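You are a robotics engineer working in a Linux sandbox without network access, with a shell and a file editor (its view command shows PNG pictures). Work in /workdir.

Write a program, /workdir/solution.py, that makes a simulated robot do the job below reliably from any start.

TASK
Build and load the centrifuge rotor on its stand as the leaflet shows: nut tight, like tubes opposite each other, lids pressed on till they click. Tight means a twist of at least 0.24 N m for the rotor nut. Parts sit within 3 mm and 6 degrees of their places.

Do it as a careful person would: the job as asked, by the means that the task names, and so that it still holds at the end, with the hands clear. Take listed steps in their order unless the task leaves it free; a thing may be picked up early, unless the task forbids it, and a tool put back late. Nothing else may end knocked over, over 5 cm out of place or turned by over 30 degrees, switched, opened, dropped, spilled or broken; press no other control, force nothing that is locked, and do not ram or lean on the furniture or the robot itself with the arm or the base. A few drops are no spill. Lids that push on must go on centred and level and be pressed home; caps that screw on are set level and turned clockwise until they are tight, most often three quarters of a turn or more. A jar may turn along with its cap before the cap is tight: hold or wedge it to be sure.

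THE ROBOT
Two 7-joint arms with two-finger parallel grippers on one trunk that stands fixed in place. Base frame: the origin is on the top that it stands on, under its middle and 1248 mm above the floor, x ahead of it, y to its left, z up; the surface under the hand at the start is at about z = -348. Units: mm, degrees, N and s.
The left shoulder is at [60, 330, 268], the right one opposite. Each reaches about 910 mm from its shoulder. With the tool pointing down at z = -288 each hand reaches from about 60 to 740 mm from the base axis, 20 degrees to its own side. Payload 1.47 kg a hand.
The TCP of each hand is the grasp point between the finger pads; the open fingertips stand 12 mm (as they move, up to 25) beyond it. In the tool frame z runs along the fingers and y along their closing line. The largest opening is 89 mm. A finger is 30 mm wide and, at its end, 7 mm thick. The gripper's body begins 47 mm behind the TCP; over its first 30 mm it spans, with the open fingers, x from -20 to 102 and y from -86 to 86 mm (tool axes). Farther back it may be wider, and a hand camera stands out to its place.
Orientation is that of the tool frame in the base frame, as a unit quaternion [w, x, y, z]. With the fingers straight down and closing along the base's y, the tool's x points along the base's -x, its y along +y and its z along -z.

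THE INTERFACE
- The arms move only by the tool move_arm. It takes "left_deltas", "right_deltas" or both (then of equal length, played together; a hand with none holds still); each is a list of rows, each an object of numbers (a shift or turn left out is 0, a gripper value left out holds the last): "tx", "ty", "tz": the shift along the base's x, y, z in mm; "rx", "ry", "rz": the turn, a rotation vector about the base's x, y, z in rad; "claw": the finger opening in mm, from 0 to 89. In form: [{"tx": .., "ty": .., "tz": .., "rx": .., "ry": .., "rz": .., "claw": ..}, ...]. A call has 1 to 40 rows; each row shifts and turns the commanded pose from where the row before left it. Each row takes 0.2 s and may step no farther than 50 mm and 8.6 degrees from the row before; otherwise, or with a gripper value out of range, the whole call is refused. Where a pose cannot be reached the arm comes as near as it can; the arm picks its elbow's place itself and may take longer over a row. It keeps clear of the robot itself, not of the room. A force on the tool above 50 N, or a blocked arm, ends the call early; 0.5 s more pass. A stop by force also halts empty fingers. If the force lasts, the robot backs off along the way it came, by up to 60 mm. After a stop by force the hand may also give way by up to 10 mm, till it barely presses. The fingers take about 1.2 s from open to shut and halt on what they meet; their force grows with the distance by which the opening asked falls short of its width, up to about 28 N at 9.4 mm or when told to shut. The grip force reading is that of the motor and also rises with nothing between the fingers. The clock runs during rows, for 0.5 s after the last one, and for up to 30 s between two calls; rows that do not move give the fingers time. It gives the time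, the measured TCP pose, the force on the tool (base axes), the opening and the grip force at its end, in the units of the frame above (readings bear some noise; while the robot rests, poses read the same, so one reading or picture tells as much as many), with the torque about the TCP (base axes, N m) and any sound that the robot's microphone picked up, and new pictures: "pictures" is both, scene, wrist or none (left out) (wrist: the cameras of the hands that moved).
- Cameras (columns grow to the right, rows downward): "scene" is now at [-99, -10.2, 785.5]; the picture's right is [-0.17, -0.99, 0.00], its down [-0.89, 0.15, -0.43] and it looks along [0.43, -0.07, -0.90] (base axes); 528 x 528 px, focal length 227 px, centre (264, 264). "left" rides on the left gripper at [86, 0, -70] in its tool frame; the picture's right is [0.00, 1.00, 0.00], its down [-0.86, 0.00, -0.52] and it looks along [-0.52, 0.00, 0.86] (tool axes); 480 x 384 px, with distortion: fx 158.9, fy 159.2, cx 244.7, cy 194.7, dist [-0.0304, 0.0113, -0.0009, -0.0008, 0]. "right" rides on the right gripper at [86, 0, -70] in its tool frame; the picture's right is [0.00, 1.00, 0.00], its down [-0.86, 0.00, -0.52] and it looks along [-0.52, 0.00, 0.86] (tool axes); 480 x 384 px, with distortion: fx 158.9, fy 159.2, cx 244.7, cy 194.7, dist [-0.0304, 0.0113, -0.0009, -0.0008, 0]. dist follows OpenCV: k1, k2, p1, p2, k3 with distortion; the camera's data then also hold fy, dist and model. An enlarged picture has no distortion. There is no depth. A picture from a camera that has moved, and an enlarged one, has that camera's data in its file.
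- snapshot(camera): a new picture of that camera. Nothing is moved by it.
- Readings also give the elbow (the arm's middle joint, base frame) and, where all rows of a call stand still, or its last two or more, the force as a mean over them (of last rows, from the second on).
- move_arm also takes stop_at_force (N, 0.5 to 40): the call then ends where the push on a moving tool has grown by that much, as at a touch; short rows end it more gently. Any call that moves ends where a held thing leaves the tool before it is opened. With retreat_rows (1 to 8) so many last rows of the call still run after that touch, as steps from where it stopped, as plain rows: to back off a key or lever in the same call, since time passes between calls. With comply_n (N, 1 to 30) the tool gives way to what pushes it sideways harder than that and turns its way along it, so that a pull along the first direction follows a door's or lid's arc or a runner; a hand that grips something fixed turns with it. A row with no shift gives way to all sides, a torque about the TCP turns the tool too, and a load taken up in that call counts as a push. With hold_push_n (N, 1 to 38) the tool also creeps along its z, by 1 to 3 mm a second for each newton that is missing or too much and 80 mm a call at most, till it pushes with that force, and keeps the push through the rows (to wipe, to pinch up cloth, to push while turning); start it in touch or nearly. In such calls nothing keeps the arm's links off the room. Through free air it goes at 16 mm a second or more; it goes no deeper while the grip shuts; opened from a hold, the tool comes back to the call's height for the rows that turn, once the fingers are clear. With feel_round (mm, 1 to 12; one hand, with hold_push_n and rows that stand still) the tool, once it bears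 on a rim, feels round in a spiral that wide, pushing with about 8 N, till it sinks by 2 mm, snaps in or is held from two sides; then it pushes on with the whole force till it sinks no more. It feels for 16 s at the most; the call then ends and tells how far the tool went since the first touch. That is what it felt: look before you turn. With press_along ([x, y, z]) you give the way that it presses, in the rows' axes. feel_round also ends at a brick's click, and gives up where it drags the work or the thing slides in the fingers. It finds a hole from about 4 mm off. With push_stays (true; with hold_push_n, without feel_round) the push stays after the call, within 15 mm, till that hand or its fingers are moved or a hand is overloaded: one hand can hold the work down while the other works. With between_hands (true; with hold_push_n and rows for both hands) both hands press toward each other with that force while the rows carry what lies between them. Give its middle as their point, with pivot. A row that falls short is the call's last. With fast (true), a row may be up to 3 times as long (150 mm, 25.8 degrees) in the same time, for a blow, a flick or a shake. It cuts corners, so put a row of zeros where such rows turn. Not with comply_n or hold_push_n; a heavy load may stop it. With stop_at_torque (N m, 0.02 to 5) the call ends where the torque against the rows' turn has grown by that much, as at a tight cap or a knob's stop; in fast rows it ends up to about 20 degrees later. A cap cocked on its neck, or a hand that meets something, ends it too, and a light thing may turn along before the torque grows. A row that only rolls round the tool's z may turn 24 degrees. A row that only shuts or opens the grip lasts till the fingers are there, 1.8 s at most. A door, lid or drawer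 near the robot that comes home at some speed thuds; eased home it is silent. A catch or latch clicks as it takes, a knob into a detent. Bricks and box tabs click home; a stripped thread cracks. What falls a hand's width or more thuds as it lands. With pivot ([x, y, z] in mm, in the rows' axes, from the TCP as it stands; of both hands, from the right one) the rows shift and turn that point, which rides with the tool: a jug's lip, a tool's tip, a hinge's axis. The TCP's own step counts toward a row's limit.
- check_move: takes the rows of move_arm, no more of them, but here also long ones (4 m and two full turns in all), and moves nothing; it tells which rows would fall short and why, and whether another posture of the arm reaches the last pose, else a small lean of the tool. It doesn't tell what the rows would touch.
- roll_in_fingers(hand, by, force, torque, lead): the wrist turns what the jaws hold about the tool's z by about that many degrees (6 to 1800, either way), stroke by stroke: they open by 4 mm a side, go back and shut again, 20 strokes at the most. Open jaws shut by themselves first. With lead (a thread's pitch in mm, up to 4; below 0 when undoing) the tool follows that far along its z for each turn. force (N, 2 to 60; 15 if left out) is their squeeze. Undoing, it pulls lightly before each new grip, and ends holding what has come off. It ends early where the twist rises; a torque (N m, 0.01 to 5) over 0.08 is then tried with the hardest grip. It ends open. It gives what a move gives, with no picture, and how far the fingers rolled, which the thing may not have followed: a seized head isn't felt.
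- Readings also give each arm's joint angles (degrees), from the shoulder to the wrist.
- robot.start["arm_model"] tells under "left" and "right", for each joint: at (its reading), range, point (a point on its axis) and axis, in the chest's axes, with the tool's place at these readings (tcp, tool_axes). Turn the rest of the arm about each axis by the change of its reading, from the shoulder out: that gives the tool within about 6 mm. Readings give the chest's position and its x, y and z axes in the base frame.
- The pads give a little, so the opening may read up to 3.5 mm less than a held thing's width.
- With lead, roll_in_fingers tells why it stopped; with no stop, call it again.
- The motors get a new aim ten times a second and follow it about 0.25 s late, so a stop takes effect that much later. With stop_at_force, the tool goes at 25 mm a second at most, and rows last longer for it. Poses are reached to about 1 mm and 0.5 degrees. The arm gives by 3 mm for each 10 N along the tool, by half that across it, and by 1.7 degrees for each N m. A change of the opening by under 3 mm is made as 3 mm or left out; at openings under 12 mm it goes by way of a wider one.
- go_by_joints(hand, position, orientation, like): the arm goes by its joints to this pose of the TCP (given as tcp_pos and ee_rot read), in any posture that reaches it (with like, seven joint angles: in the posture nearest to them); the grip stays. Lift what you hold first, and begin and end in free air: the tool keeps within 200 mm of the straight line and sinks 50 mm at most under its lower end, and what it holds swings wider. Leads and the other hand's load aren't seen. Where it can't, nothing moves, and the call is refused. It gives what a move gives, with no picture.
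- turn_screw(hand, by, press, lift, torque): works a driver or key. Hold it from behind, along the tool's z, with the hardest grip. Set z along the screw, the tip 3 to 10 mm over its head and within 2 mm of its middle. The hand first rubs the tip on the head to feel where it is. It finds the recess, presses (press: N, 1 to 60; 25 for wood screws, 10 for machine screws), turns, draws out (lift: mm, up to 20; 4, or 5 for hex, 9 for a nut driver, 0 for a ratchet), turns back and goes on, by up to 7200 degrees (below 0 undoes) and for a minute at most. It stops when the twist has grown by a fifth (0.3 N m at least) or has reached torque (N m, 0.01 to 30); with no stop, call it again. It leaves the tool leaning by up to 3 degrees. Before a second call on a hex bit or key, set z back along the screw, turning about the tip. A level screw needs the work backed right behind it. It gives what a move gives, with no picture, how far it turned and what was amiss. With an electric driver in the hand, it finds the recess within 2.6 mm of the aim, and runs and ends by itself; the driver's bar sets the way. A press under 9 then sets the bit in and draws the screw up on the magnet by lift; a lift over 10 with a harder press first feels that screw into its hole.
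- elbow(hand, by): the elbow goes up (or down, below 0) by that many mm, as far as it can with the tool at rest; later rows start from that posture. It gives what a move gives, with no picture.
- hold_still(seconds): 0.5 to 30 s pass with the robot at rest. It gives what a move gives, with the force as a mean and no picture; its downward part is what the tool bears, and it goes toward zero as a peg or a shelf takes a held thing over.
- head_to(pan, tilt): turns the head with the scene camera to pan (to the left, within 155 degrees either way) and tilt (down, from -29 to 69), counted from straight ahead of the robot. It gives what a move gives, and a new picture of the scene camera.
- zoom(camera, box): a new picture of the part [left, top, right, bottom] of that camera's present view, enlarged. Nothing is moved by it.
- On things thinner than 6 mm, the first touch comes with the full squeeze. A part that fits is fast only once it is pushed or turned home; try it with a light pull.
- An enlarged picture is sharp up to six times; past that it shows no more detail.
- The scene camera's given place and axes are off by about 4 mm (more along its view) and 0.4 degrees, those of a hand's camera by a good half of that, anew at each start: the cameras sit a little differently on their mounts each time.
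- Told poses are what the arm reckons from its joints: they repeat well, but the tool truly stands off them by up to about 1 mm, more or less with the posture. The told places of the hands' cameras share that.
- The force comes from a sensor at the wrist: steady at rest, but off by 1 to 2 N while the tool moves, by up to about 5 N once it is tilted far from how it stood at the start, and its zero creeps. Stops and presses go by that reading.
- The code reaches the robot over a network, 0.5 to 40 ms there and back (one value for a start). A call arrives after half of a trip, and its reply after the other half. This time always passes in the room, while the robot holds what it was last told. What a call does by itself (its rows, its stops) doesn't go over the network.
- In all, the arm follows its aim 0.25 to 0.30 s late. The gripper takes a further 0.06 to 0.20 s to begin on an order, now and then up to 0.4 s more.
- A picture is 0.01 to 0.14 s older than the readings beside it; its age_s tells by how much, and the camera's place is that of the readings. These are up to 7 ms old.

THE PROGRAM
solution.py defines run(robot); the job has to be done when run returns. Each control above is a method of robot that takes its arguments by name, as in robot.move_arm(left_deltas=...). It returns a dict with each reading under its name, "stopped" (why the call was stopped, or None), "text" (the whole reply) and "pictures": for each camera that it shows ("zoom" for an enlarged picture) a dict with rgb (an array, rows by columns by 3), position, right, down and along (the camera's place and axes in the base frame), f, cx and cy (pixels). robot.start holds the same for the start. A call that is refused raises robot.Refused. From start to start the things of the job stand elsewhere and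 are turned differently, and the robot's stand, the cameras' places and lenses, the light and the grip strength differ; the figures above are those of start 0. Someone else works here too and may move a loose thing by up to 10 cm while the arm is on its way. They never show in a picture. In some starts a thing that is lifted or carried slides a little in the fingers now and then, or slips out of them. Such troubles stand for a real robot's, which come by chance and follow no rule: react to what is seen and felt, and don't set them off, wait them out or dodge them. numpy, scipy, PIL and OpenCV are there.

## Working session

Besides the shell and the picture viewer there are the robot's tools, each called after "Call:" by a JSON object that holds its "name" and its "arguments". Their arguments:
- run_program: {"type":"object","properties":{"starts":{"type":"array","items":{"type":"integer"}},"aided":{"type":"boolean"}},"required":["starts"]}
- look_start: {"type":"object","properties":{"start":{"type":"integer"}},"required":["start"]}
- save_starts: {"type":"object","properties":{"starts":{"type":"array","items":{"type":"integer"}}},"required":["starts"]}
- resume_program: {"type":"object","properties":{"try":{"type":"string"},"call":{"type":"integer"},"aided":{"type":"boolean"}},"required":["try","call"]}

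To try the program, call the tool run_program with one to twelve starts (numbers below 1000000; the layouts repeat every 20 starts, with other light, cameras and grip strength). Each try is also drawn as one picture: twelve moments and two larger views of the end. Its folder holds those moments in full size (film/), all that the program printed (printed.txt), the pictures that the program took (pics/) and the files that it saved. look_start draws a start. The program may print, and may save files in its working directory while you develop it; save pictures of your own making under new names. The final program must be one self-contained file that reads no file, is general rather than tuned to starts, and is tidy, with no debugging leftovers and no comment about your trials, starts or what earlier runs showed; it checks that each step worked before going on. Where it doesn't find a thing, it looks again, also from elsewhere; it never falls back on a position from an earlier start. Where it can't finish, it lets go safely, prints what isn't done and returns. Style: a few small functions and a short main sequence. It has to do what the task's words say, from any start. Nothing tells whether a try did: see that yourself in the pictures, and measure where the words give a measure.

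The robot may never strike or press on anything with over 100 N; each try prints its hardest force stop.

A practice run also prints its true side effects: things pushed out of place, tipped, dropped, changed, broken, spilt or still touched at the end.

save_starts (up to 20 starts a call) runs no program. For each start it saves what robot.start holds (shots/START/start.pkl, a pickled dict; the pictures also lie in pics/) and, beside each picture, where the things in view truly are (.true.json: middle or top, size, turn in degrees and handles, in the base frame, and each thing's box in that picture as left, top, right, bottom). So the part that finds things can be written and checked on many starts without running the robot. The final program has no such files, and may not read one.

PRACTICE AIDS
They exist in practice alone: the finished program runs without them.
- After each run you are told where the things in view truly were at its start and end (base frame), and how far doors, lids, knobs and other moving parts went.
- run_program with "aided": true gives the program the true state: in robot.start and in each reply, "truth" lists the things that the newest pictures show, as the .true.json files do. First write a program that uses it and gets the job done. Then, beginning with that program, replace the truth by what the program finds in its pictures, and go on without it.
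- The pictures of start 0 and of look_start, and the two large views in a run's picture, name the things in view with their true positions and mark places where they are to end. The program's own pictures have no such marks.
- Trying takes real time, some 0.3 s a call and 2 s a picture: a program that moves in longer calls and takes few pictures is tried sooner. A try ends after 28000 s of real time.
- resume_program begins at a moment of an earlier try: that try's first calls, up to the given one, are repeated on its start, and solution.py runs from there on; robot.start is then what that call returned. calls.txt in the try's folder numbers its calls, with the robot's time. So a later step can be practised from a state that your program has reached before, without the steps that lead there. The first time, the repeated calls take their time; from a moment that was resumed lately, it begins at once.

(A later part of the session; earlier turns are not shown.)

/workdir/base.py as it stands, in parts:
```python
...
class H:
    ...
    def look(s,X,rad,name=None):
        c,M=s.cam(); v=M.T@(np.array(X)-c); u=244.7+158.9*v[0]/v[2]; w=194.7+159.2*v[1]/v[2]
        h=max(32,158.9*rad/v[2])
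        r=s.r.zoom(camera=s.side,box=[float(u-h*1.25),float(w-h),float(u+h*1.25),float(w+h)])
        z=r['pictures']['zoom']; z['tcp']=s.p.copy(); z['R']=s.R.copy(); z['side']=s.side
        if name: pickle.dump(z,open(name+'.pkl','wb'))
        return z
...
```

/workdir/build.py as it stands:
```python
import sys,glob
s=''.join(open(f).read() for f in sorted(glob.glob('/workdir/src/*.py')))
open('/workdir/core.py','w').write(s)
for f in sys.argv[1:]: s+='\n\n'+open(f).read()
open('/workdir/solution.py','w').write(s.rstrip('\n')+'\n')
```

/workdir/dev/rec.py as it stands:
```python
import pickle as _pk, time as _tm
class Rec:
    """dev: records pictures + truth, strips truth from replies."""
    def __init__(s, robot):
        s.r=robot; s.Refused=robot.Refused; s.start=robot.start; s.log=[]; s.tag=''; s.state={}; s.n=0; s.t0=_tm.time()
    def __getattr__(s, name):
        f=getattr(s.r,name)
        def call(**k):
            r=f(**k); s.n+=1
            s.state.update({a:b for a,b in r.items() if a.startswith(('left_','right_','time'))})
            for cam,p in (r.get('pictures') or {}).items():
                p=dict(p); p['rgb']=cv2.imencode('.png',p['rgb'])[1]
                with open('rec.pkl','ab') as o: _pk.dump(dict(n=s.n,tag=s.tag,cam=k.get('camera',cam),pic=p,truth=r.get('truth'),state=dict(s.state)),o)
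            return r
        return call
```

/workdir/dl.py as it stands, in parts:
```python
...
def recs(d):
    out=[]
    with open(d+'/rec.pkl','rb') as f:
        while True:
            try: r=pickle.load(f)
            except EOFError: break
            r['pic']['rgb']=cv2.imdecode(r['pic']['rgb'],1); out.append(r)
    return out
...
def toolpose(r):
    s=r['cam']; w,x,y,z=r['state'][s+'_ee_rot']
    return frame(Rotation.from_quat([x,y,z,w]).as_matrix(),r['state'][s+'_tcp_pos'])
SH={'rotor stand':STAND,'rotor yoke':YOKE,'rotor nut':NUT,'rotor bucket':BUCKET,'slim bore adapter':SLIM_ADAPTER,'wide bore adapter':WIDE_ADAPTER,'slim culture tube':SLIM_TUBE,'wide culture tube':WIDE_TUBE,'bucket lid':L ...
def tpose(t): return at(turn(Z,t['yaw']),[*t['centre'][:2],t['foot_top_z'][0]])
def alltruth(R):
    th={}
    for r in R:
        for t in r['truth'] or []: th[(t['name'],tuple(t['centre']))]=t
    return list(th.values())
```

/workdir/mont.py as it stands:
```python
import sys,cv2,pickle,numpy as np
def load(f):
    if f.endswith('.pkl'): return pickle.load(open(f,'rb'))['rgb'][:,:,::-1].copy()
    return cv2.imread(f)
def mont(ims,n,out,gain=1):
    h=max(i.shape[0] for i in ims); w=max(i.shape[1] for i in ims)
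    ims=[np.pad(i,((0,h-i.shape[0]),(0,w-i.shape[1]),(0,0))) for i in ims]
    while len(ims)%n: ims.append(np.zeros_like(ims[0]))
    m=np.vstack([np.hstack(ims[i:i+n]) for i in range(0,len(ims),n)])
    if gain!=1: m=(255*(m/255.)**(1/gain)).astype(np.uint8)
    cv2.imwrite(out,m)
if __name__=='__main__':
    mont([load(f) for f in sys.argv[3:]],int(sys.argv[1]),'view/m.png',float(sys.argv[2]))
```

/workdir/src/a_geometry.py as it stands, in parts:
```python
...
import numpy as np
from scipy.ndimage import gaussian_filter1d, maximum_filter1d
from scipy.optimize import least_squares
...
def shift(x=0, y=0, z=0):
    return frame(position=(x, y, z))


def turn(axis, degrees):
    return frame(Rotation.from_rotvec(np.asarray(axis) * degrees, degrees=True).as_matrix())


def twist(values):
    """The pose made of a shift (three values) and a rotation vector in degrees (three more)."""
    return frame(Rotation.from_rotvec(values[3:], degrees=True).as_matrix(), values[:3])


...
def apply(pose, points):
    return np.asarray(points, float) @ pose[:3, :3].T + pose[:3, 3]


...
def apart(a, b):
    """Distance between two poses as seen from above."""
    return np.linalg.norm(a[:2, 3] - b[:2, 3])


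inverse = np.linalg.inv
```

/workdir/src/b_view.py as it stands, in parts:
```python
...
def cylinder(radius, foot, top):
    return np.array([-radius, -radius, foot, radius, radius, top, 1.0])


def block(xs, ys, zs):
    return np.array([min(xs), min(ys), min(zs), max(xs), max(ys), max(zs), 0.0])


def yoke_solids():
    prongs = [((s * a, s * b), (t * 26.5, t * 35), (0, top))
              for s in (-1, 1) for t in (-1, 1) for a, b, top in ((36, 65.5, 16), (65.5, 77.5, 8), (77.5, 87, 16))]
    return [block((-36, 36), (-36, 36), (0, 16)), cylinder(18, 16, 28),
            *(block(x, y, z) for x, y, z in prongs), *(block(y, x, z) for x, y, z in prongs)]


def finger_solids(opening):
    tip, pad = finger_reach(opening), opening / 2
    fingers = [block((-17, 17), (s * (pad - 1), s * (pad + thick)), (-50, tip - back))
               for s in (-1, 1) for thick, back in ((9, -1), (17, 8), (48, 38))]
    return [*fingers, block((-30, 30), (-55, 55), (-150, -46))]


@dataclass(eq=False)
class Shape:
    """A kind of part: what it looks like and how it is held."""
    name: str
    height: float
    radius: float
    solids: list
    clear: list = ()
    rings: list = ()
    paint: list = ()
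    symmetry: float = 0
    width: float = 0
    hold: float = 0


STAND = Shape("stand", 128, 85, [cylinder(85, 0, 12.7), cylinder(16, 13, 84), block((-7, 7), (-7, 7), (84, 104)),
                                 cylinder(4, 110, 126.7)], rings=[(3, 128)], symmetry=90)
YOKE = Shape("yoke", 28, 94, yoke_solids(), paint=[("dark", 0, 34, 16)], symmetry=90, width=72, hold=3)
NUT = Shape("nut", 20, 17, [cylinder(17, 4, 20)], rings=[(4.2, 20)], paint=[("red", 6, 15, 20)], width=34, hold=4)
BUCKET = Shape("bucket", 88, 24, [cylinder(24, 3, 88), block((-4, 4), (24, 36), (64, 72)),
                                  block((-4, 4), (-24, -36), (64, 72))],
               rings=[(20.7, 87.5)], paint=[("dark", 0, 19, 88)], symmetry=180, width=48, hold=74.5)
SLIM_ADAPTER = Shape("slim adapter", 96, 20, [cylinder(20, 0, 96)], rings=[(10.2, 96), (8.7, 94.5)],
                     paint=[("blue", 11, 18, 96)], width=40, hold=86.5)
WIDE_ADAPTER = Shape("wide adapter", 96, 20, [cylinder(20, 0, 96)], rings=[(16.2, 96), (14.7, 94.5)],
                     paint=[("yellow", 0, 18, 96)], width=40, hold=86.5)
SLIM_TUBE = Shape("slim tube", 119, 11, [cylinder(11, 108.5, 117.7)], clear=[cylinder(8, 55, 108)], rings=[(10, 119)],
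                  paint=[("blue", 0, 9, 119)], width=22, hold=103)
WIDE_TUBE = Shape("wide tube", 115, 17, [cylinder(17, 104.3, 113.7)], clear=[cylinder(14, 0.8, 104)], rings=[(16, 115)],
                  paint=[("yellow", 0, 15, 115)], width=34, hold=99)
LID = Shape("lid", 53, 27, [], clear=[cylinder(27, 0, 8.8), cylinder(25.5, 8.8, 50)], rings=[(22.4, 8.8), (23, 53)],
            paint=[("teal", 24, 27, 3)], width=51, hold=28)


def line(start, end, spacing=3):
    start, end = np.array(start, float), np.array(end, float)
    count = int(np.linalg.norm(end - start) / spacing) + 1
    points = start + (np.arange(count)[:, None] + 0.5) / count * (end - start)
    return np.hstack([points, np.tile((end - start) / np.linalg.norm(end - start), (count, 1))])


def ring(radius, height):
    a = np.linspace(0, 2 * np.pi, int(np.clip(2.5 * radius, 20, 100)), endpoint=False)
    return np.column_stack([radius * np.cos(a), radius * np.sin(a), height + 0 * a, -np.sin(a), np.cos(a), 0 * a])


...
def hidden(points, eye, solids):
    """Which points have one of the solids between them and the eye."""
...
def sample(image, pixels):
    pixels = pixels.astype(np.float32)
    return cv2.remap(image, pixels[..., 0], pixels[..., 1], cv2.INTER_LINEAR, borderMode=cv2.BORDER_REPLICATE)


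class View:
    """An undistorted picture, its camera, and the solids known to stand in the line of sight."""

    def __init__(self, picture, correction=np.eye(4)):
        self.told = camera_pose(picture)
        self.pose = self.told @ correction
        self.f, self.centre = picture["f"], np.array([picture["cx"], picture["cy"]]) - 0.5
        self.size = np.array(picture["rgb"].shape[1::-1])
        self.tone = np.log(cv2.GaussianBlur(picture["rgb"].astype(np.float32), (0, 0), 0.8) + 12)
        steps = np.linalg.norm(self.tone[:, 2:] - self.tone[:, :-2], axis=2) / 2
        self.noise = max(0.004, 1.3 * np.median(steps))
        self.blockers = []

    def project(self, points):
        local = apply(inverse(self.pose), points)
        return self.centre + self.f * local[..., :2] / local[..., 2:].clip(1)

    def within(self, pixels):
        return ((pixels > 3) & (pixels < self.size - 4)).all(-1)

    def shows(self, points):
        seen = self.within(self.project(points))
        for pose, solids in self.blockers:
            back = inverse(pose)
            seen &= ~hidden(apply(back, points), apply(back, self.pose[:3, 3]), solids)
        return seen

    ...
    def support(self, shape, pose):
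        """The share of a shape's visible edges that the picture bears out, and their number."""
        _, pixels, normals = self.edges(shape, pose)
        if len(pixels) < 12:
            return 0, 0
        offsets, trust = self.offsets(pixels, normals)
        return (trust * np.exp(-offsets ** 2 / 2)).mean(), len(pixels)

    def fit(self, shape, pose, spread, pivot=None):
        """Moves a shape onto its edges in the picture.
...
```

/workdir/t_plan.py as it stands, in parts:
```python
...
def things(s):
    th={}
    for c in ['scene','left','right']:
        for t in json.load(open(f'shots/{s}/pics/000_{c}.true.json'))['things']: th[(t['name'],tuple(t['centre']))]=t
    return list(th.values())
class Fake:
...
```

View /workdir/view/m.png

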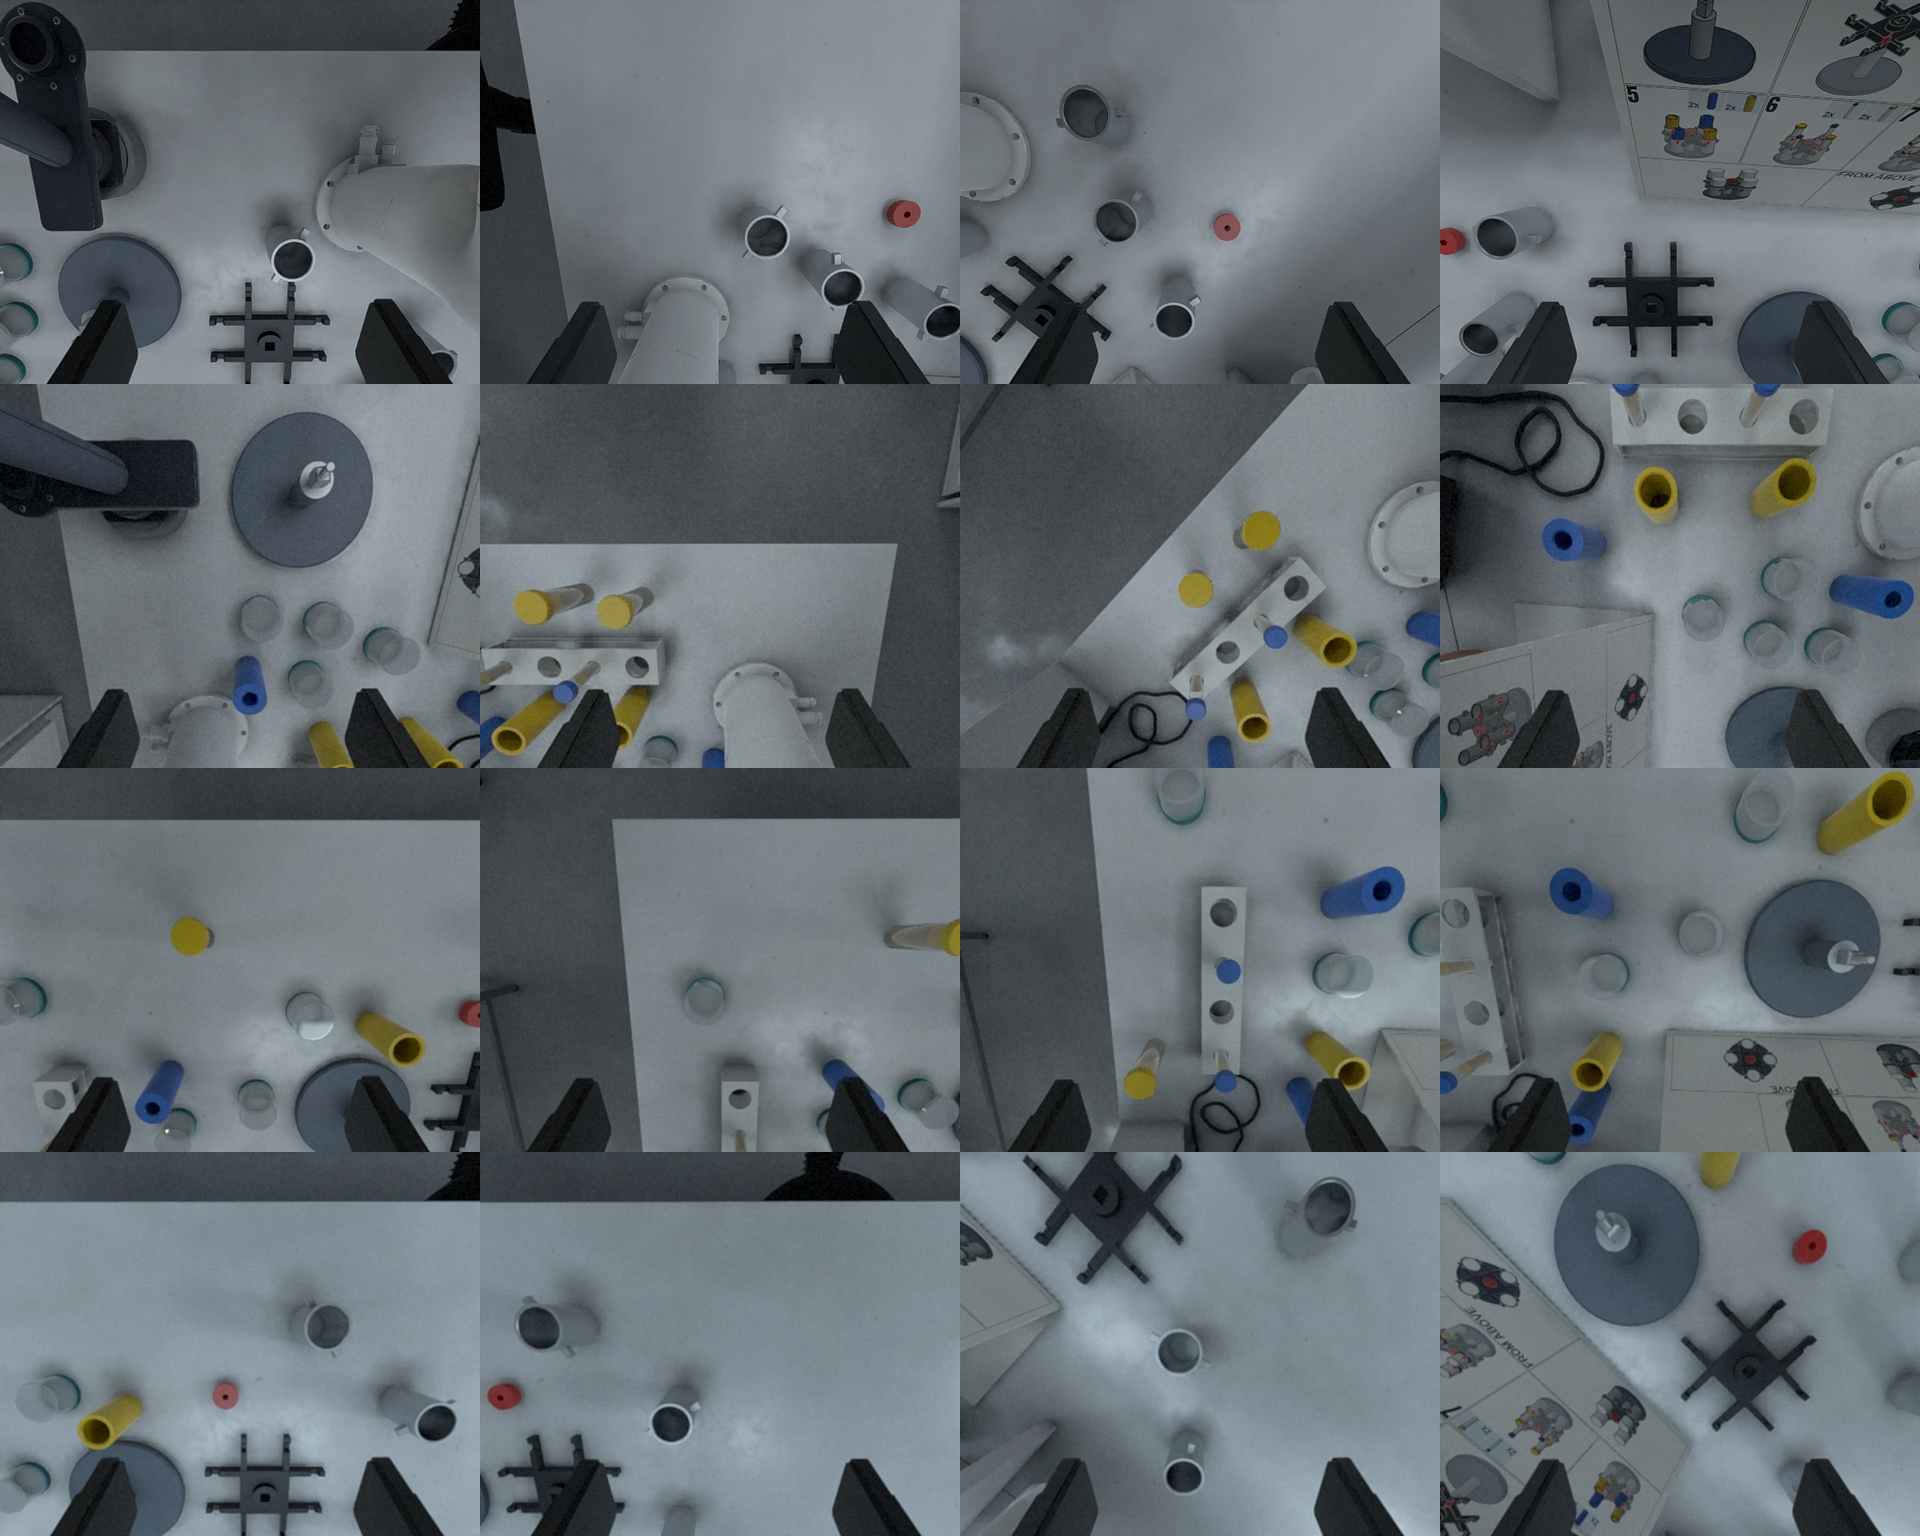

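```bash
cd /workdir && python3 - <<'EOF'
s=open('src/b_view.py').read()
a=s.index('@dataclass(eq=False)\nclass Shape'); b=s.index('def line(')
s=s[:a]+'''@dataclass(eq=False)
class Shape:
    """A kind of part: what it looks like and how it is held.

    `rings` are further edges and `paint` circles of the part's colour, each as (radius, height).
    `hold` is the height of the fingertips in a grip and `width` the opening there.
    """
    name: str
    height: float
    radius: float
    solids: list
    clear: list = ()
    rings: list = ()
    colour: str = ""
    paint: list = ()
    symmetry: float = 0
    width: float = 0
    hold: float = 0


STAND = Shape("stand", 128, 85, [cylinder(85, 0, 12.7), cylinder(16, 13, 84), block((-7, 7), (-7, 7), (84, 104)),
                                 cylinder(4, 110, 126.7)], rings=[(3, 128)], colour="dark", paint=[(70, 13)], symmetry=90)
YOKE = Shape("yoke", 28, 94, yoke_solids(), colour="dark", paint=[(33, 16), (14, 28)], symmetry=90, width=72, hold=3)
NUT = Shape("nut", 20, 17, [cylinder(17, 4, 20)], rings=[(4.2, 20)], colour="red", paint=[(14, 20)], width=34, hold=4)
BUCKET = Shape("bucket", 88, 24, [cylinder(24, 3, 88), *(block((-4, 4), (24 * s, 36 * s), (64, 72)) for s in (-1, 1))],
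               rings=[(20.7, 87.5)], colour="dark", paint=[(18, 88)], symmetry=180, width=48, hold=74.5)
SLIM_ADAPTER = Shape("slim adapter", 96, 20, [cylinder(20, 0, 96)], rings=[(10.2, 96), (8.7, 94.5)],
                     colour="blue", paint=[(17, 96), (20, 60), (20, 30)], width=40, hold=86.5)
WIDE_ADAPTER = Shape("wide adapter", 96, 20, [cylinder(20, 0, 96)], rings=[(16.2, 96), (14.7, 94.5)],
                     colour="yellow", paint=[(18, 96), (20, 60), (20, 30)], width=40, hold=86.5)
SLIM_TUBE = Shape("slim tube", 119, 11, [cylinder(11, 108.5, 117.7)], clear=[cylinder(8, 55, 108)], rings=[(10, 119)],
                  colour="blue", paint=[(9, 119), (3, 119)], width=22, hold=103)
WIDE_TUBE = Shape("wide tube", 115, 17, [cylinder(17, 104.3, 113.7)], clear=[cylinder(14, 0.8, 104)], rings=[(16, 115)],
                  colour="yellow", paint=[(15, 115), (6, 115)], width=34, hold=99)
LID = Shape("lid", 53, 27, [cylinder(27, 0, 8.8)], clear=[cylinder(25.5, 8.8, 50)], rings=[(22.4, 8.8), (23, 53)],
            colour="teal", paint=[(27, 5)], width=51, hold=28)
KIT = {YOKE: 1, NUT: 1, BUCKET: 4, SLIM_ADAPTER: 2, WIDE_ADAPTER: 2, SLIM_TUBE: 2, WIDE_TUBE: 2, LID: 4}


'''+s[b:]
s=s.replace('''class View:
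''','''def ramp(value, none, full):
    return ((value - none) / (full - none)).clip(0, 1)


def colour_maps(tone):
    """How far each pixel has each of the parts' colours, taking the picture's bright half as white."""
    light = tone.mean(2)
    r, g, b = np.moveaxis(tone - np.median(tone[light > np.median(light)], axis=0), 2, 0)
    grey = ramp(np.abs(b - g), 0.3, 0.2) * ramp(np.abs(r - g), 0.35, 0.25)
    return {"red": ramp(r - g, 0.25, 0.45) * ramp(g - b, 0.45, 0.3), "blue": ramp(b - g, 0.22, 0.36),
            "yellow": ramp(g - b, 0.35, 0.55), "teal": ramp(g - r - np.abs(b - g), 0.04, 0.16),
            "dark": ramp(g, -0.35, -0.7) * grey}


class View:
''')
s=s.replace('''        self.blockers = []
''','''        self.colours, self.blockers = colour_maps(self.tone), []
''')
s+='''    def painted(self, shape, pose):
        """The share of a shape's visible paint that has its colour in the picture."""
        points = np.vstack([ring(*circle)[:, :3] for circle in shape.paint])
        points = apply(pose, points[~hidden(points, apply(inverse(pose), self.pose[:3, 3]), shape.solids)])
        points = points[self.shows(points)]
        return sample(self.colours[shape.colour], self.project(points)[None]).mean() if len(points) > 5 else 0

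    def spots(self, shape, foot):
        """Places where the colours suggest that the shape stands upright with its foot at that z."""
        radius, height = shape.paint[0]
        ground = np.mgrid[-420:420:2.5, -420:420:2.5].transpose(1, 2, 0) + self.pose[:2, 3]
        pixels = self.project(np.dstack([ground, np.full(ground.shape[:2], foot + height)]))
        colour = sample(self.colours[shape.colour], pixels) * self.within(pixels)
        distance = np.hypot(*np.mgrid[-50:51, -50:51] * 2.5)
        inner, outer = np.abs(distance - radius) < 2, np.abs(distance - 1.2 * radius - 5) < 2
        match = cv2.filter2D(colour, -1, inner / inner.sum() - 0.7 * outer / outer.sum())
        peaks = (match > (0.12 if shape is LID else 0.4)) & (match == maximum_filter(match, 9))
        return [shift(*place, foot) for place in ground[peaks][np.argsort(-match[peaks])][:8]]

    def rating(self, shape, pose):
        return self.support(shape, pose)[0] * self.painted(shape, pose)

    def settle(self, shape, pose):
        """The best fit of an upright shape near a pose, whichever way it is turned."""
        if shape.symmetry == 90:
            fits = [self.fit(shape, pose @ turn(Z, a), (7, 7, 1, 0, 0, 10)) for a in range(0, 90, 15)]
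            return max(fits, key=lambda fit: self.support(shape, fit))
        return self.fit(shape, pose, (6, 6, 1, 0, 0, 0))

'''
open('src/b_view.py','w').write(s)
s=open('src/a_geometry.py').read().replace('gaussian_filter1d, maximum_filter1d','gaussian_filter1d, maximum_filter, maximum_filter1d')
open('src/a_geometry.py','w').write(s)
EOF
python3 build.py dev/rec.py dev/collect.py; cat > t_det.py <<'EOF'
from dl import *
import time
rows=[]
for d in ['runs/011_start1','runs/011_start14']:
    R=recs(d); th=alltruth(R); bench=th[0]['foot_top_z'][0]
    for i,r in enumerate(R):
        if r['tag'] not in ('survey','close'): continue
        t0=time.time()
        v=View(r['pic'],twist(np.load(f"{d}/{r['cam']}_cal.npy")[:6])); v.blockers=[(toolpose(r),finger_solids(89))]
        for sh in KIT:
            mine=[t for t in th if SH[t['name']] is sh]; hit=set()
            for P in v.spots(sh,bench+5*(sh is SLIM_TUBE)):
                F=v.settle(sh,P); e=[apart(F,tpose(t)) for t in mine]; k=np.argmin(e)
                s,n=v.support(sh,F); rows.append((sh.name,'T' if e[k]<5 else 'F',s,n,v.painted(sh,F),e[k],d[-2:],i,r['tag']))
                if e[k]<5: hit.add(k)
            for k,t in enumerate(mine):
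                if k not in hit and v.shows(apply(tpose(t),ring(*sh.paint[0])[:,:3])).all(): s,n=v.support(sh,tpose(t)); rows.append((sh.name,'M',s,n,v.painted(sh,tpose(t)),0,d[-2:],i,r['tag']))
        print('%.1f'%(time.time()-t0),end=' ')
print()
for sh in KIT:
    for kind in 'TMF':
        L=sorted([r for r in rows if r[0]==sh.name and r[1]==kind],key=lambda r:r[2]*r[4]*(-1 if kind=='F' else 1))
        print(sh.name,kind,len(L),' '.join('[%.2f n%d p%.2f e%.0f %s/%d]'%r[2:8] for r in L[:7]))
EOF
python3 t_det.py
```

```text
3.9 3.2 3.7 4.1 4.9 1.0 2.7 0.1 4.2 3.9 4.2 4.3 1.5 4.4 1.3 3.1 2.2 4.0 4.1 4.4 4.5 4.2 1.7 2.5 2.4 4.3 3.5 4.1 3.9 4.9 1.6 3.7 2.4 3.2 3.1 
yoke T 9 [0.53 n343 p0.00 e2 14/28] [0.62 n761 p1.00 e1 14/31] [0.64 n861 p1.00 e1 14/30] [0.69 n688 p1.00 e2 14/29] [0.69 n825 p1.00 e1 t1/14] [0.72 n793 p1.00 e1 14/27] [0.75 n881 p1.00 e1 t1/13]
yoke M 0 
yoke F 204 [0.30 n471 p1.00 e13 14/36] [0.27 n509 p1.00 e458 t1/10] [0.24 n522 p0.99 e699 t1/30] [0.33 n273 p0.72 e64 t1/11] [0.23 n510 p1.00 e667 t1/29] [0.23 n617 p0.99 e681 t1/30] [0.29 n345 p0.75 e66 14/10]
nut T 10 [0.69 n94 p1.00 e1 14/28] [0.71 n94 p1.00 e1 14/30] [0.72 n92 p1.00 e0 14/27] [0.77 n92 p1.00 e2 14/34] [0.79 n92 p1.00 e1 14/36] [0.80 n94 p1.00 e1 t1/15] [0.82 n94 p1.00 e1 t1/11]
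nut M 0 
nut F 2 [0.37 n76 p1.00 e11 14/10] [0.35 n91 p0.63 e17 t1/13]
bucket T 24 [0.00 n0 p0.00 e2 t1/10] [0.41 n231 p0.77 e4 t1/12] [0.41 n219 p1.00 e2 14/32] [0.42 n231 p0.98 e1 14/27] [0.41 n240 p0.99 e1 14/29] [0.44 n220 p1.00 e1 14/27] [0.46 n230 p0.97 e1 14/28]
bucket M 0 
bucket F 184 [0.39 n115 p0.77 e125 t1/14] [0.28 n115 p1.00 e764 14/17] [0.26 n211 p1.00 e829 14/12] [0.26 n204 p0.99 e749 t1/30] [0.25 n216 p1.00 e162 14/29] [0.24 n199 p1.00 e728 t1/30] [0.23 n228 p1.00 e222 t1/27]
slim adapter T 11 [0.51 n164 p0.75 e2 t1/30] [0.58 n123 p0.67 e1 14/13] [0.53 n163 p0.83 e1 14/13] [0.59 n156 p0.76 e1 14/17] [0.56 n164 p0.81 e2 t1/27] [0.55 n165 p0.90 e2 t1/30] [0.57 n164 p0.87 e1 14/10]
slim adapter M 0 
slim adapter F 9 [0.36 n134 p0.53 e14 14/13] [0.28 n165 p0.28 e67 t1/29] [0.31 n122 p0.21 e108 t1/34] [0.19 n164 p0.33 e41 14/10] [0.16 n164 p0.30 e38 14/12] [0.12 n164 p0.32 e47 t1/30] [0.15 n156 p0.23 e62 14/12]
wide adapter T 13 [0.56 n176 p0.56 e2 t1/30] [0.52 n179 p0.76 e2 14/10] [0.54 n180 p0.76 e2 t1/29] [0.48 n176 p0.88 e3 14/13] [0.50 n179 p0.85 e1 t1/29] [0.53 n174 p0.82 e2 14/27] [0.49 n137 p0.90 e2 t1/28]
wide adapter M 0 
wide adapter F 29 [0.45 n173 p0.50 e166 t1/29] [0.35 n133 p0.44 e32 t1/28] [0.24 n179 p0.52 e28 t1/34] [0.22 n114 p0.52 e34 t1/27] [0.30 n179 p0.33 e233 14/12] [0.28 n147 p0.32 e42 t1/28] [0.23 n104 p0.38 e65 t1/28]
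slim tube T 8 [0.49 n82 p1.00 e2 t1/32] [0.52 n121 p1.00 e0 14/16] [0.53 n119 p1.00 e0 14/12] [0.59 n115 p0.90 e2 t1/28] [0.59 n120 p0.99 e2 t1/34] [0.62 n121 p0.96 e2 t1/29] [0.62 n115 p1.00 e1 t1/29]
slim tube M 0 
slim tube F 33 [0.39 n101 p1.00 e9 14/13] [0.36 n111 p1.00 e159 14/11] [0.33 n109 p0.97 e151 14/13] [0.32 n98 p0.98 e187 14/13] [0.30 n123 p1.00 e173 14/10] [0.31 n125 p0.94 e124 14/17] [0.29 n113 p1.00 e160 14/13]
wide tube T 10 [0.56 n203 p1.00 e1 14/12] [0.60 n159 p1.00 e1 t1/29] [0.63 n181 p1.00 e3 t1/34] [0.70 n198 p0.92 e2 t1/28] [0.66 n205 p0.98 e3 t1/28] [0.65 n134 p1.00 e1 14/10] [0.67 n202 p1.00 e1 14/14]
wide tube M 0 
wide tube F 31 [0.49 n191 p0.96 e156 t1/28] [0.42 n169 p1.00 e218 14/12] [0.43 n204 p0.94 e239 14/13] [0.41 n196 p0.95 e261 14/27] [0.40 n207 p0.96 e240 14/10] [0.40 n157 p0.94 e177 t1/30] [0.38 n198 p1.00 e156 t1/30]
lid T 17 [0.00 n0 p0.00 e3 t1/13] [0.40 n366 p0.23 e3 t1/27] [0.39 n372 p0.39 e1 t1/29] [0.33 n369 p0.52 e3 t1/30] [0.37 n223 p0.52 e1 t1/34] [0.46 n369 p0.49 e1 14/10] [0.37 n371 p0.70 e2 t1/27]
lid M 0 
lid F 82 [0.74 n38 p0.98 e146 14/30] [0.70 n43 p1.00 e116 t1/10] [0.59 n221 p0.94 e87 t1/13] [0.59 n320 p0.91 e145 14/15] [0.57 n223 p0.94 e87 t1/10] [0.59 n138 p0.90 e145 14/12] [0.58 n315 p0.88 e255 14/16]
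```

```bash
cd /workdir && cat > t_scene.py <<'EOF'
from dl import *
from t_plan import things,Fake
ims=[]
for s in range(20):
    st=Fake(s).start; th=things(s); S=tpose(th[0]); v=View(st['pictures']['scene']); bench=S[2,3]
    side=1 if bench<-150 else -1
    xs=S[0,3]-side*np.arange(90,480,2.); ys=np.arange(-650,650,4.)
    g=np.stack([*np.meshgrid(xs,ys,indexing='ij'),np.full((len(xs),len(ys)),bench+348)],-1)
    px=v.project(g); t=sample(v.tone,px).mean(2)
    d=(t[2:]-t[:-2]); prof=np.abs(np.median(d,axis=1)); k=prof.argmax()
    p2=prof.copy(); p2[max(0,k-8):k+9]=0
    tp=sample(v.tone,v.project(apply(S,ring(65,13)[:,:3]))[None])[0]; lum=v.tone.mean(2); w=np.median(v.tone[lum>np.median(lum)],0); c=np.median(tp,0)-w
    print(s,'edge %.0f  %.3f  next %.0f %.3f'%(xs[k+1],np.median(d,axis=1)[k],xs[p2.argmax()+1],p2.max()),'disc',c.mean().round(2),(c-c[1])[[0,2]],np.exp(w).round(), 'nut',[t['centre'][:2] for t in th if 'nut' in t['name']])
    im=sample(st['pictures']['scene']['rgb'],px)[:,:,::-1].copy(); im[k+1,::8]=(0,0,255); ims.append(im)
mont(ims,4,'view/m.png',1.2)
print([k for k in st if 'left' not in k and 'right' not in k])
EOF
python3 t_scene.py
```

```text
0 edge 133  0.064  next 151 0.013 disc -1.02 [-0.1  0.1] [137. 145. 155.] nut [[621.0, -382.0]]
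1 edge 468  -0.092  next 510 0.047 disc -0.58 [-0.1  0.1] [115. 112. 112.] nut [[349.0, 480.0]]
2 edge 130  0.049  next 202 0.011 disc -1.07 [-0.1  0.1] [147. 158. 167.] nut []
3 edge 137  0.038  next 233 0.012 disc -1.12 [-0.1  0.1] [122. 134. 147.] nut [[632.0, -400.0]]
4 edge 135  0.016  next 193 0.015 disc -1.0 [-0.1  0.1] [135. 150. 164.] nut [[354.0, -289.0]]
5 edge 136  0.030  next -24 0.006 disc -1.04 [-0.1  0.1] [124. 139. 155.] nut [[529.0, -185.0]]
6 edge 134  0.037  next 206 0.011 disc -1.05 [-0.1  0.1] [127. 138. 147.] nut [[553.0, -410.0]]
7 edge 142  0.017  next 322 0.010 disc -1.07 [-0.1  0.1] [122. 134. 148.] nut [[556.0, -307.0]]
8 edge 133  0.047  next 243 0.008 disc -1.06 [-0.1  0.1] [135. 144. 157.] nut []
9 edge 128  0.075  next 152 0.011 disc -1.04 [-0.1  0.1] [157. 165. 168.] nut [[306.0, -553.0]]
10 edge 134  0.018  next 294 0.010 disc -1.05 [-0.1  0.1] [149. 160. 172.] nut [[572.0, -323.0]]
11 edge 141  0.042  next -31 0.008 disc -1.14 [-0.1  0.1] [122. 135. 149.] nut [[555.0, -515.0]]
12 edge 133  0.032  next 189 0.008 disc -1.09 [-0.1  0.1] [130. 142. 156.] nut [[387.0, -174.0]]
13 edge 128  0.031  next 204 0.012 disc -1.07 [-0.1  0.1] [120. 131. 148.] nut [[596.0, -212.0]]
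14 edge 133  0.064  next 157 0.009 disc -1.05 [-0.1  0.1] [119. 128. 132.] nut [[539.0, -105.0]]
15 edge 138  0.061  next 220 0.012 disc -0.97 [-0.1  0.1] [135. 145. 149.] nut [[441.0, -412.0]]
16 edge 136  0.069  next 154 0.009 disc -0.99 [-0.1  0.1] [133. 139. 143.] nut [[556.0, -291.0]]
17 edge 128  0.019  next 296 0.007 disc -1.08 [-0.1  0.1] [130. 143. 158.] nut [[364.0, -347.0]]
18 edge 137  0.021  next 231 0.010 disc -1.06 [-0.1  0.1] [150. 172. 193.] nut [[475.0, -376.0]]
19 edge 186  0.032  next 318 0.009 disc -1.09 [-0.1  0.1] [167. 168. 180.] nut [[301.0, -214.0]]
['stopped', 'text', 'time', 'chest position', 'chest axes', 'head pan, tilt', 'pictures', 'arm_model']
```

View /workdir/view/m.png

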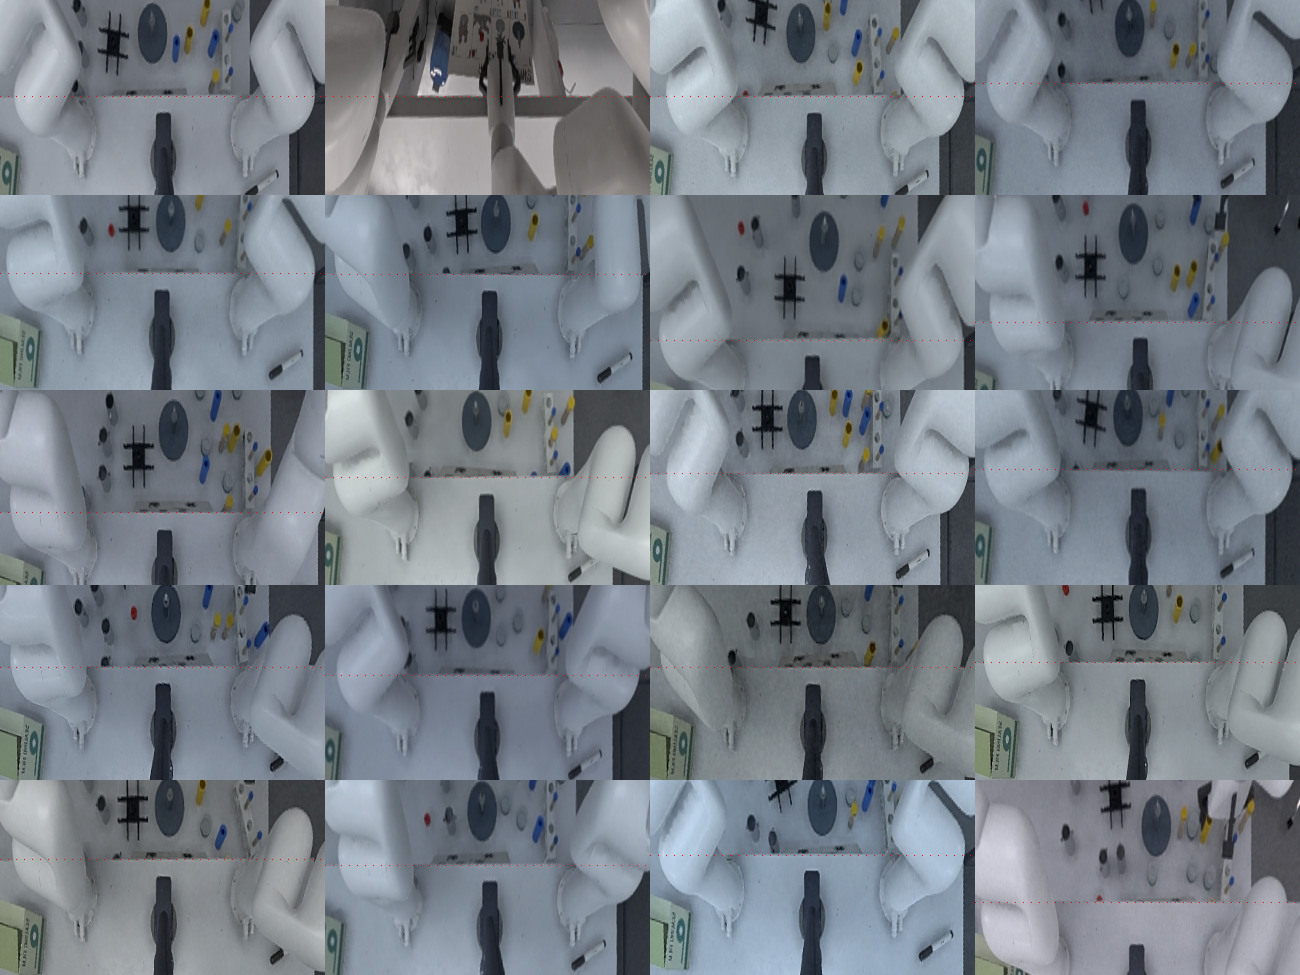

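```bash
cd /workdir
grep -h -i -A3 "check" runs/00*/printed.txt | head -40; grep -h -i "heard\|stopped" runs/0*/printed.txt | sort | uniq -c | sort -rn | head -20; cat base.py | head -80; cat runs/010_start0/solution.py | tail -60
```

```text
      3 STOP stopped in row 20 (right hand): the force on the tool changed by as much as was asked; the commanded pose now lies on the row's line, as far along as the tool got
      1 yoke down(exp 106.1) [413.7 -55.7 103.7] F [-2.8, 0.0, -1.4] Tq [-0.04, 0.06, 0.02] w 72.0 27.8 ["stopped in row 13 (right hand): the force on the tool changed by as much as was asked; the commanded pose now lies on the row's line, as far along as the tool got"]
      1 twist [414.7 -56.  141. ] F [1.4, -0.8, -0.2] Tq [0.34, 0.3, -0.35] w 32.9 27.9 ['stopped in row 3 (right hand): the torque grew by the amount asked; the commanded pose is ']
      1 t3 down(exp 164.9) [ 408.4 -127.7  169. ] F [0.1, -0.3, 0.5] Tq [-0.04, -0.03, 0.0] w 21.3 27.6 ['stopped in row 25 (left hand): the force on the tool changed by as much as was asked; the ']
      1 t2 down(exp 164.1) [344.4 -49.2 164. ] F [-0.6, 0.5, 1.3] Tq [-0.01, -0.02, -0.01] w 33.6 27.8 ['stopped in row 25 (left hand): the force on the tool changed by as much as was asked; the ']
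      1 t1 down(exp 164.1) [486.9 -64.1 163.4] F [-0.3, 0.6, 0.8] Tq [-0.04, -0.01, 0.0] w 33.2 27.8 ['stopped in row 25 (left hand): the force on the tool changed by as much as was asked; the ']
      1 t0 down(exp 164.9) [422.6  15.6 168.8] F [-0.2, 0.6, 1.0] Tq [-0.04, 0.04, 0.0] w 21.7 27.9 ['stopped in row 25 (left hand): the force on the tool changed by as much as was asked; the ']
      1 roll [414.8 -55.9 141.2] F [0.5, -0.1, -0.2] Tq [0.02, 0.08, 0.0] w 51.1 0.1 ['fingers rolled: 10.0', 'strokes: 2', 'stopped: the twist at the wrist rose to the torque asked for']
      1 roll [414.7 -56.  141. ] F [0.6, 0.0, -0.2] Tq [-0.01, 0.08, -0.01] w 49.2 0.2 ['fingers rolled: 1.0', 'strokes: 2', 'stopped: the twist at the wrist rose to the torque asked for']
      1 push20 [422.3  13.8 161.5] F [-6.2, 5.7, 19.5] Tq [0.24, 0.09, -0.05] w 50.7 26.9 ['heard: snap']
      1 nut down(exp 142.1) [414.9 -56.1 147.9] F [-0.5, -0.2, 0.8] Tq [-0.02, -0.04, 0.0] w 33.6 27.2 ["stopped in row 7 (right hand): the force on the tool changed by as much as was asked; the commanded pose now lies on the row's line, as far along as the tool got"]
      1 l0 down(exp 168.1) [422.   15.4 165.1] F [-0.2, 0.1, -0.4] Tq [-0.01, 0.01, 0.0] w 50.7 27.0 ['stopped in row 14 (left hand): the force on the tool changed by as much as was asked; the ']
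      1 dict_keys(['stopped', 'text', '4.40 times; it has an f, cx and cy of its own', 'truth', 'pictures'])
      1 b3 down(exp 126.9) [ 407.1 -127.9  127. ] F [0.6, 0.1, 0.1] Tq [-0.01, 0.04, 0.0] w 48.1 27.3 ['stopped in row 20 (right hand): the force on the tool changed by as much as was asked; the']
      1 b2 down(exp 126.9) [344.5 -48.9 127.7] F [0.5, -0.1, -1.4] Tq [0.01, 0.07, 0.0] w 46.7 27.7 ["stopped in row 20 (right hand): the force on the tool changed by as much as was asked; the commanded pose now lies on the row's line, as far along as the tool got"]
      1 b1 down(exp 126.9) [422.9  14.7 127.4] F [0.7, 0.8, 0.8] Tq [0.04, 0.1, 0.04] w 46.7 27.9 ["stopped in row 20 (right hand): the force on the tool changed by as much as was asked; the commanded pose now lies on the row's line, as far along as the tool got"]
      1 b0 down(exp 126.9) [485.9 -63.8 126.6] F [0.8, 0.0, -1.7] Tq [-0.02, 0.02, 0.01] w 46.7 27.1 ["stopped in row 20 (right hand): the force on the tool changed by as much as was asked; the commanded pose now lies on the row's line, as far along as the tool got"]
      1 a3 down(exp 145.5) [343.6 -49.1 145.9] F [-0.9, 0.4, 0.6] Tq [-0.01, 0.04, -0.02] w 38.4 27.8 ['stopped in row 23 (left hand): the force on the tool changed by as much as was asked; the ']
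      1 a2 down(exp 145.5) [ 407.7 -128.6  144.8] F [-0.4, 0.0, 0.9] Tq [0.02, 0.03, 0.0] w 39.1 26.8 ['stopped in row 23 (left hand): the force on the tool changed by as much as was asked; the ']
      1 a1 down(exp 145.5) [487.2 -63.8 145.4] F [0.1, 0.3, 0.6] Tq [-0.01, -0.01, -0.01] w 39.5 26.9 ['stopped in row 23 (left hand): the force on the tool changed by as much as was asked; the ']
import numpy as np, cv2, pickle
from scipy.spatial.transform import Rotation as Rot
def down(yaw, tilt=0):
    c,s=np.cos(np.radians(yaw)),np.sin(np.radians(yaw))
    return np.array([[c,s,0],[s,-c,0],[0,0,-1.]])@Rot.from_euler('y',tilt,degrees=True).as_matrix()
def quat(R):
    q=Rot.from_matrix(R).as_quat(); return [float(q[3]),*map(float,q[:3])]
class H:
    def __init__(s,robot,side):
        s.r=robot; s.side=side; s.up(robot.start)
    def up(s,r):
        s.last=r
        if s.side+'_tcp_pos' in r:
            s.p=np.array(r[s.side+'_tcp_pos']); q=r[s.side+'_ee_rot']; s.R=Rot.from_quat([*q[1:],q[0]]).as_matrix()
            s.q=np.array(r[s.side+'_joint angles'])
        return r
    def rows(s,p,R,step=40,via=None):
        d=np.array(p)-s.p; w=Rot.from_matrix(R@s.R.T).as_rotvec() if via is None else via
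        n=int(max(1,np.ceil(np.linalg.norm(d)/step),np.ceil(np.degrees(np.linalg.norm(w))/8)))
        return [dict(zip(('tx','ty','tz','rx','ry','rz'),map(float,[*d/n,*w/n])))]*n
    def go(s,p,R=None,step=40,**k):
        rows=s.rows(p,s.R if R is None else R,step)
        for i in range(0,len(rows),40): r=s.mv(rows[i:i+40],**k)
        return r
    def mv(s,rows,**k):
        r=s.up(s.r.move_arm(**{s.side+'_deltas':rows},**k))
        if r['stopped']: print('STOP',r['stopped'])
        return r
    def cam(s):
        return s.p+s.R@[86,0,-70], s.R@np.array([[0,1,0],[-.857,0,-.515],[-.515,0,.857]]).T
    def look(s,X,rad,name=None):
        c,M=s.cam(); v=M.T@(np.array(X)-c); u=244.7+158.9*v[0]/v[2]; w=194.7+159.2*v[1]/v[2]
        h=max(32,158.9*rad/v[2])
        r=s.r.zoom(camera=s.side,box=[float(u-h*1.25),float(w-h),float(u+h*1.25),float(w+h)])
        z=r['pictures']['zoom']; z['tcp']=s.p.copy(); z['R']=s.R.copy(); z['side']=s.side
        if name: pickle.dump(z,open(name+'.pkl','wb'))
        return z
    def aim(s,X,dist,yaw,tilt=0):
        R=down(yaw,tilt); c=np.array(X)-dist*(R@[-.515,0,.857])
        s.go(c-R@[86,0,-70],R)
        q = np.array(q, float)
        for _ in range(steps):
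            tcp, tool, points, axes = s.forward(q)
            miss = np.hstack([p - tcp, 300 * Rot.from_matrix(R @ tool.transpose(0, 2, 1)).as_rotvec()])
            if np.abs(miss).max() < 0.3: break
            J = np.concatenate([np.cross(axes, tcp[:, None] - points), 300 * axes], 2)
            dq = (J @ np.linalg.solve(J.transpose(0, 2, 1) @ J + 100 * np.eye(6), miss[..., None]))[..., 0]
            dq *= np.minimum(1, 0.4 / (np.abs(dq).max(1, keepdims=True) + 1e-9))
            q = np.clip(q + dq, s.range[:, 0] + 0.05, s.range[:, 1] - 0.05)
        return q, np.abs(miss).max(1) < 1
T=-348
def tip(w): return 25-(57-np.sqrt(57**2-(w/2-7)**2))
def jgo(h,p,yaw,flip=0):
    c=Chain(h.r.start,h.side); R=down(yaw); sg=1 if h.side=='left' else -1
    hd=np.degrees(np.arctan2(p[1]-330*sg,p[0]-60))
    q,ok=c.solve(np.array(p,float),R,np.radians([[-sg*hd,30,0,120,0,30,sg*(yaw-hd)] if not flip else [-sg*hd,30,0,140,150,-10,sg*(yaw-hd)-150]]))
    q0=np.radians(h.q); p0=h.p.copy(); n=int(np.ceil(np.abs(q[0]-q0)[:6].max()/0.6))
    for k in range(1,n+1):
        qk=(q0+(q[0]-q0)*k/n)[None]; pk=p0+(np.array(p)-p0)*k/n
        Rk=c.forward(qk)[1][0]; Rk=down(np.degrees(np.arctan2(Rk[1,0],Rk[0,0]))) if k<n else R
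        qk,ok=c.solve(pk,Rk,qk)
        h.up(h.r.go_by_joints(hand=h.side,position=[float(x) for x in pk],orientation=quat(Rk),like=[float(x) for x in np.degrees(qk[0])]))
        if n>2: print('leg',ok,np.degrees(qk[0]).round(),h.q,h.last['time'])
def st(h,tag):
    r=h.last; s=h.side
    extra=[l for l in r['text'].split('\n') if not l.startswith(('left','right','chest','head','time'))]
    print(tag,(h.p-[0,0,T]).round(1),'F',r[s+'_ft_force'],'Tq',r[s+'_torque'],'w',r[s+'_width'],r[s+'_finger_force'],[e[:90] for e in extra if not e.startswith(('hardest','stops'))])
def tr(h,name,near):
    r=h.r.snapshot(camera=h.side)
    c=[t for t in r['truth'] if name in t['name']]
    t=min(c,key=lambda t:np.hypot(*(np.array(t['centre'][:2])-near)))
    return t
def show(h,name,near):
    t=tr(h,name,near); print('  TRUE',t['name'],t['centre'],t['yaw'],t['tilt'],np.array(t['foot_top_z'])-T)
def pick(h,x,y,yaw,w,htip,tag):
    jgo(h,[x,y,T+290],yaw,x<300); h.mv([{'claw':min(89,w+16)}])
    h.go([x,y,T+170]); h.look([x,y,T+htip],110,tag+'_pre')
    h.go([x,y,T+htip+tip(w)],stop_at_force=8); 
    h.mv([{'claw':0}]); st(h,tag+' grip')
    h.go([x,y,T+290]); st(h,tag+' lifted')
def place(h,x,y,yaw,htcp,tag,hover,f=10):
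    jgo(h,[x,y,T+290],yaw); h.go([x,y,T+htcp+hover],down(yaw)); h.go([x,y,T+htcp+hover],down(yaw)); h.look([x,y,T+htcp+hover-70],70,tag+'_hov')
    h.go([x,y,T+htcp-8],step=5,stop_at_force=f); st(h,tag+f' down(exp {htcp:.1f})')
def release(h,w,tag):
    h.mv([{'claw':min(89,w+12)}]); st(h,tag+' open'); p=h.p.copy(); h.go([*p[:2],T+230]); h.look([*p[:2],T+130],70,tag+'_post'); h.go([*p[:2],T+290])
def run(robot):
    np.set_printoptions(suppress=True)
    R=H(robot,'right'); L=H(robot,'left'); S=np.array([415,-56.])
    pos=lambda a:S+71.5*np.array([np.cos(np.radians(a)),np.sin(np.radians(a))])
    P=pos(264); place(R,*P,-6,30+74.5+tip(48),'b3',90); release(R,48,'b3'); show(R,'rotor bucket',P)
    jgo(R,[450,-400,0],0)
    for k,(x,y,yw,a,nm) in enumerate([(351,75,60,84,'slim bore'),(376,146,0,-6,'wide bore'),(364,282,90,264,'slim bore'),(453,238,0,174,'wide bore')]):
        P=pos(a); pick(L,x,y,yw,40,88,f'a{k}'); place(L,*P,[84,-6,84,-6][k],34+88+tip(40),f'a{k}',105); release(L,40,f'a{k}'); show(L,nm,P)
    for k,(x,y,yw,a,nm,w,top) in enumerate([(376,355,0,84,'slim cul',22,124),(567,405,0,-6,'wide cul',34,115),(256,280,-80,174,'wide cul',34,115),(264,355,-60,264,'slim cul',22,124)]):
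        P=pos(a); pick(L,x,y,yw,w,top-14,f't{k}'); place(L,*P,0,140+tip(w),f't{k}',115); release(L,w,f't{k}'); show(L,nm,P)
    jgo(L,[560,200,0],0); print([(t['name'],t['centre']) for t in robot.snapshot(camera='left')['truth']])
    P=pos(84); pick(L,566,48,0,50,28,'l0'); place(L,*P,0,118+28+tip(50),'l0',60,6); show(L,'lid',P)
    L.mv([{}]*10,hold_push_n=20); st(L,'push20'); show(L,'lid',P)
    L.mv([{}]*10,hold_push_n=35); st(L,'push35'); show(L,'lid',P)
    release(L,50,'l0'); show(L,'lid',P)
```

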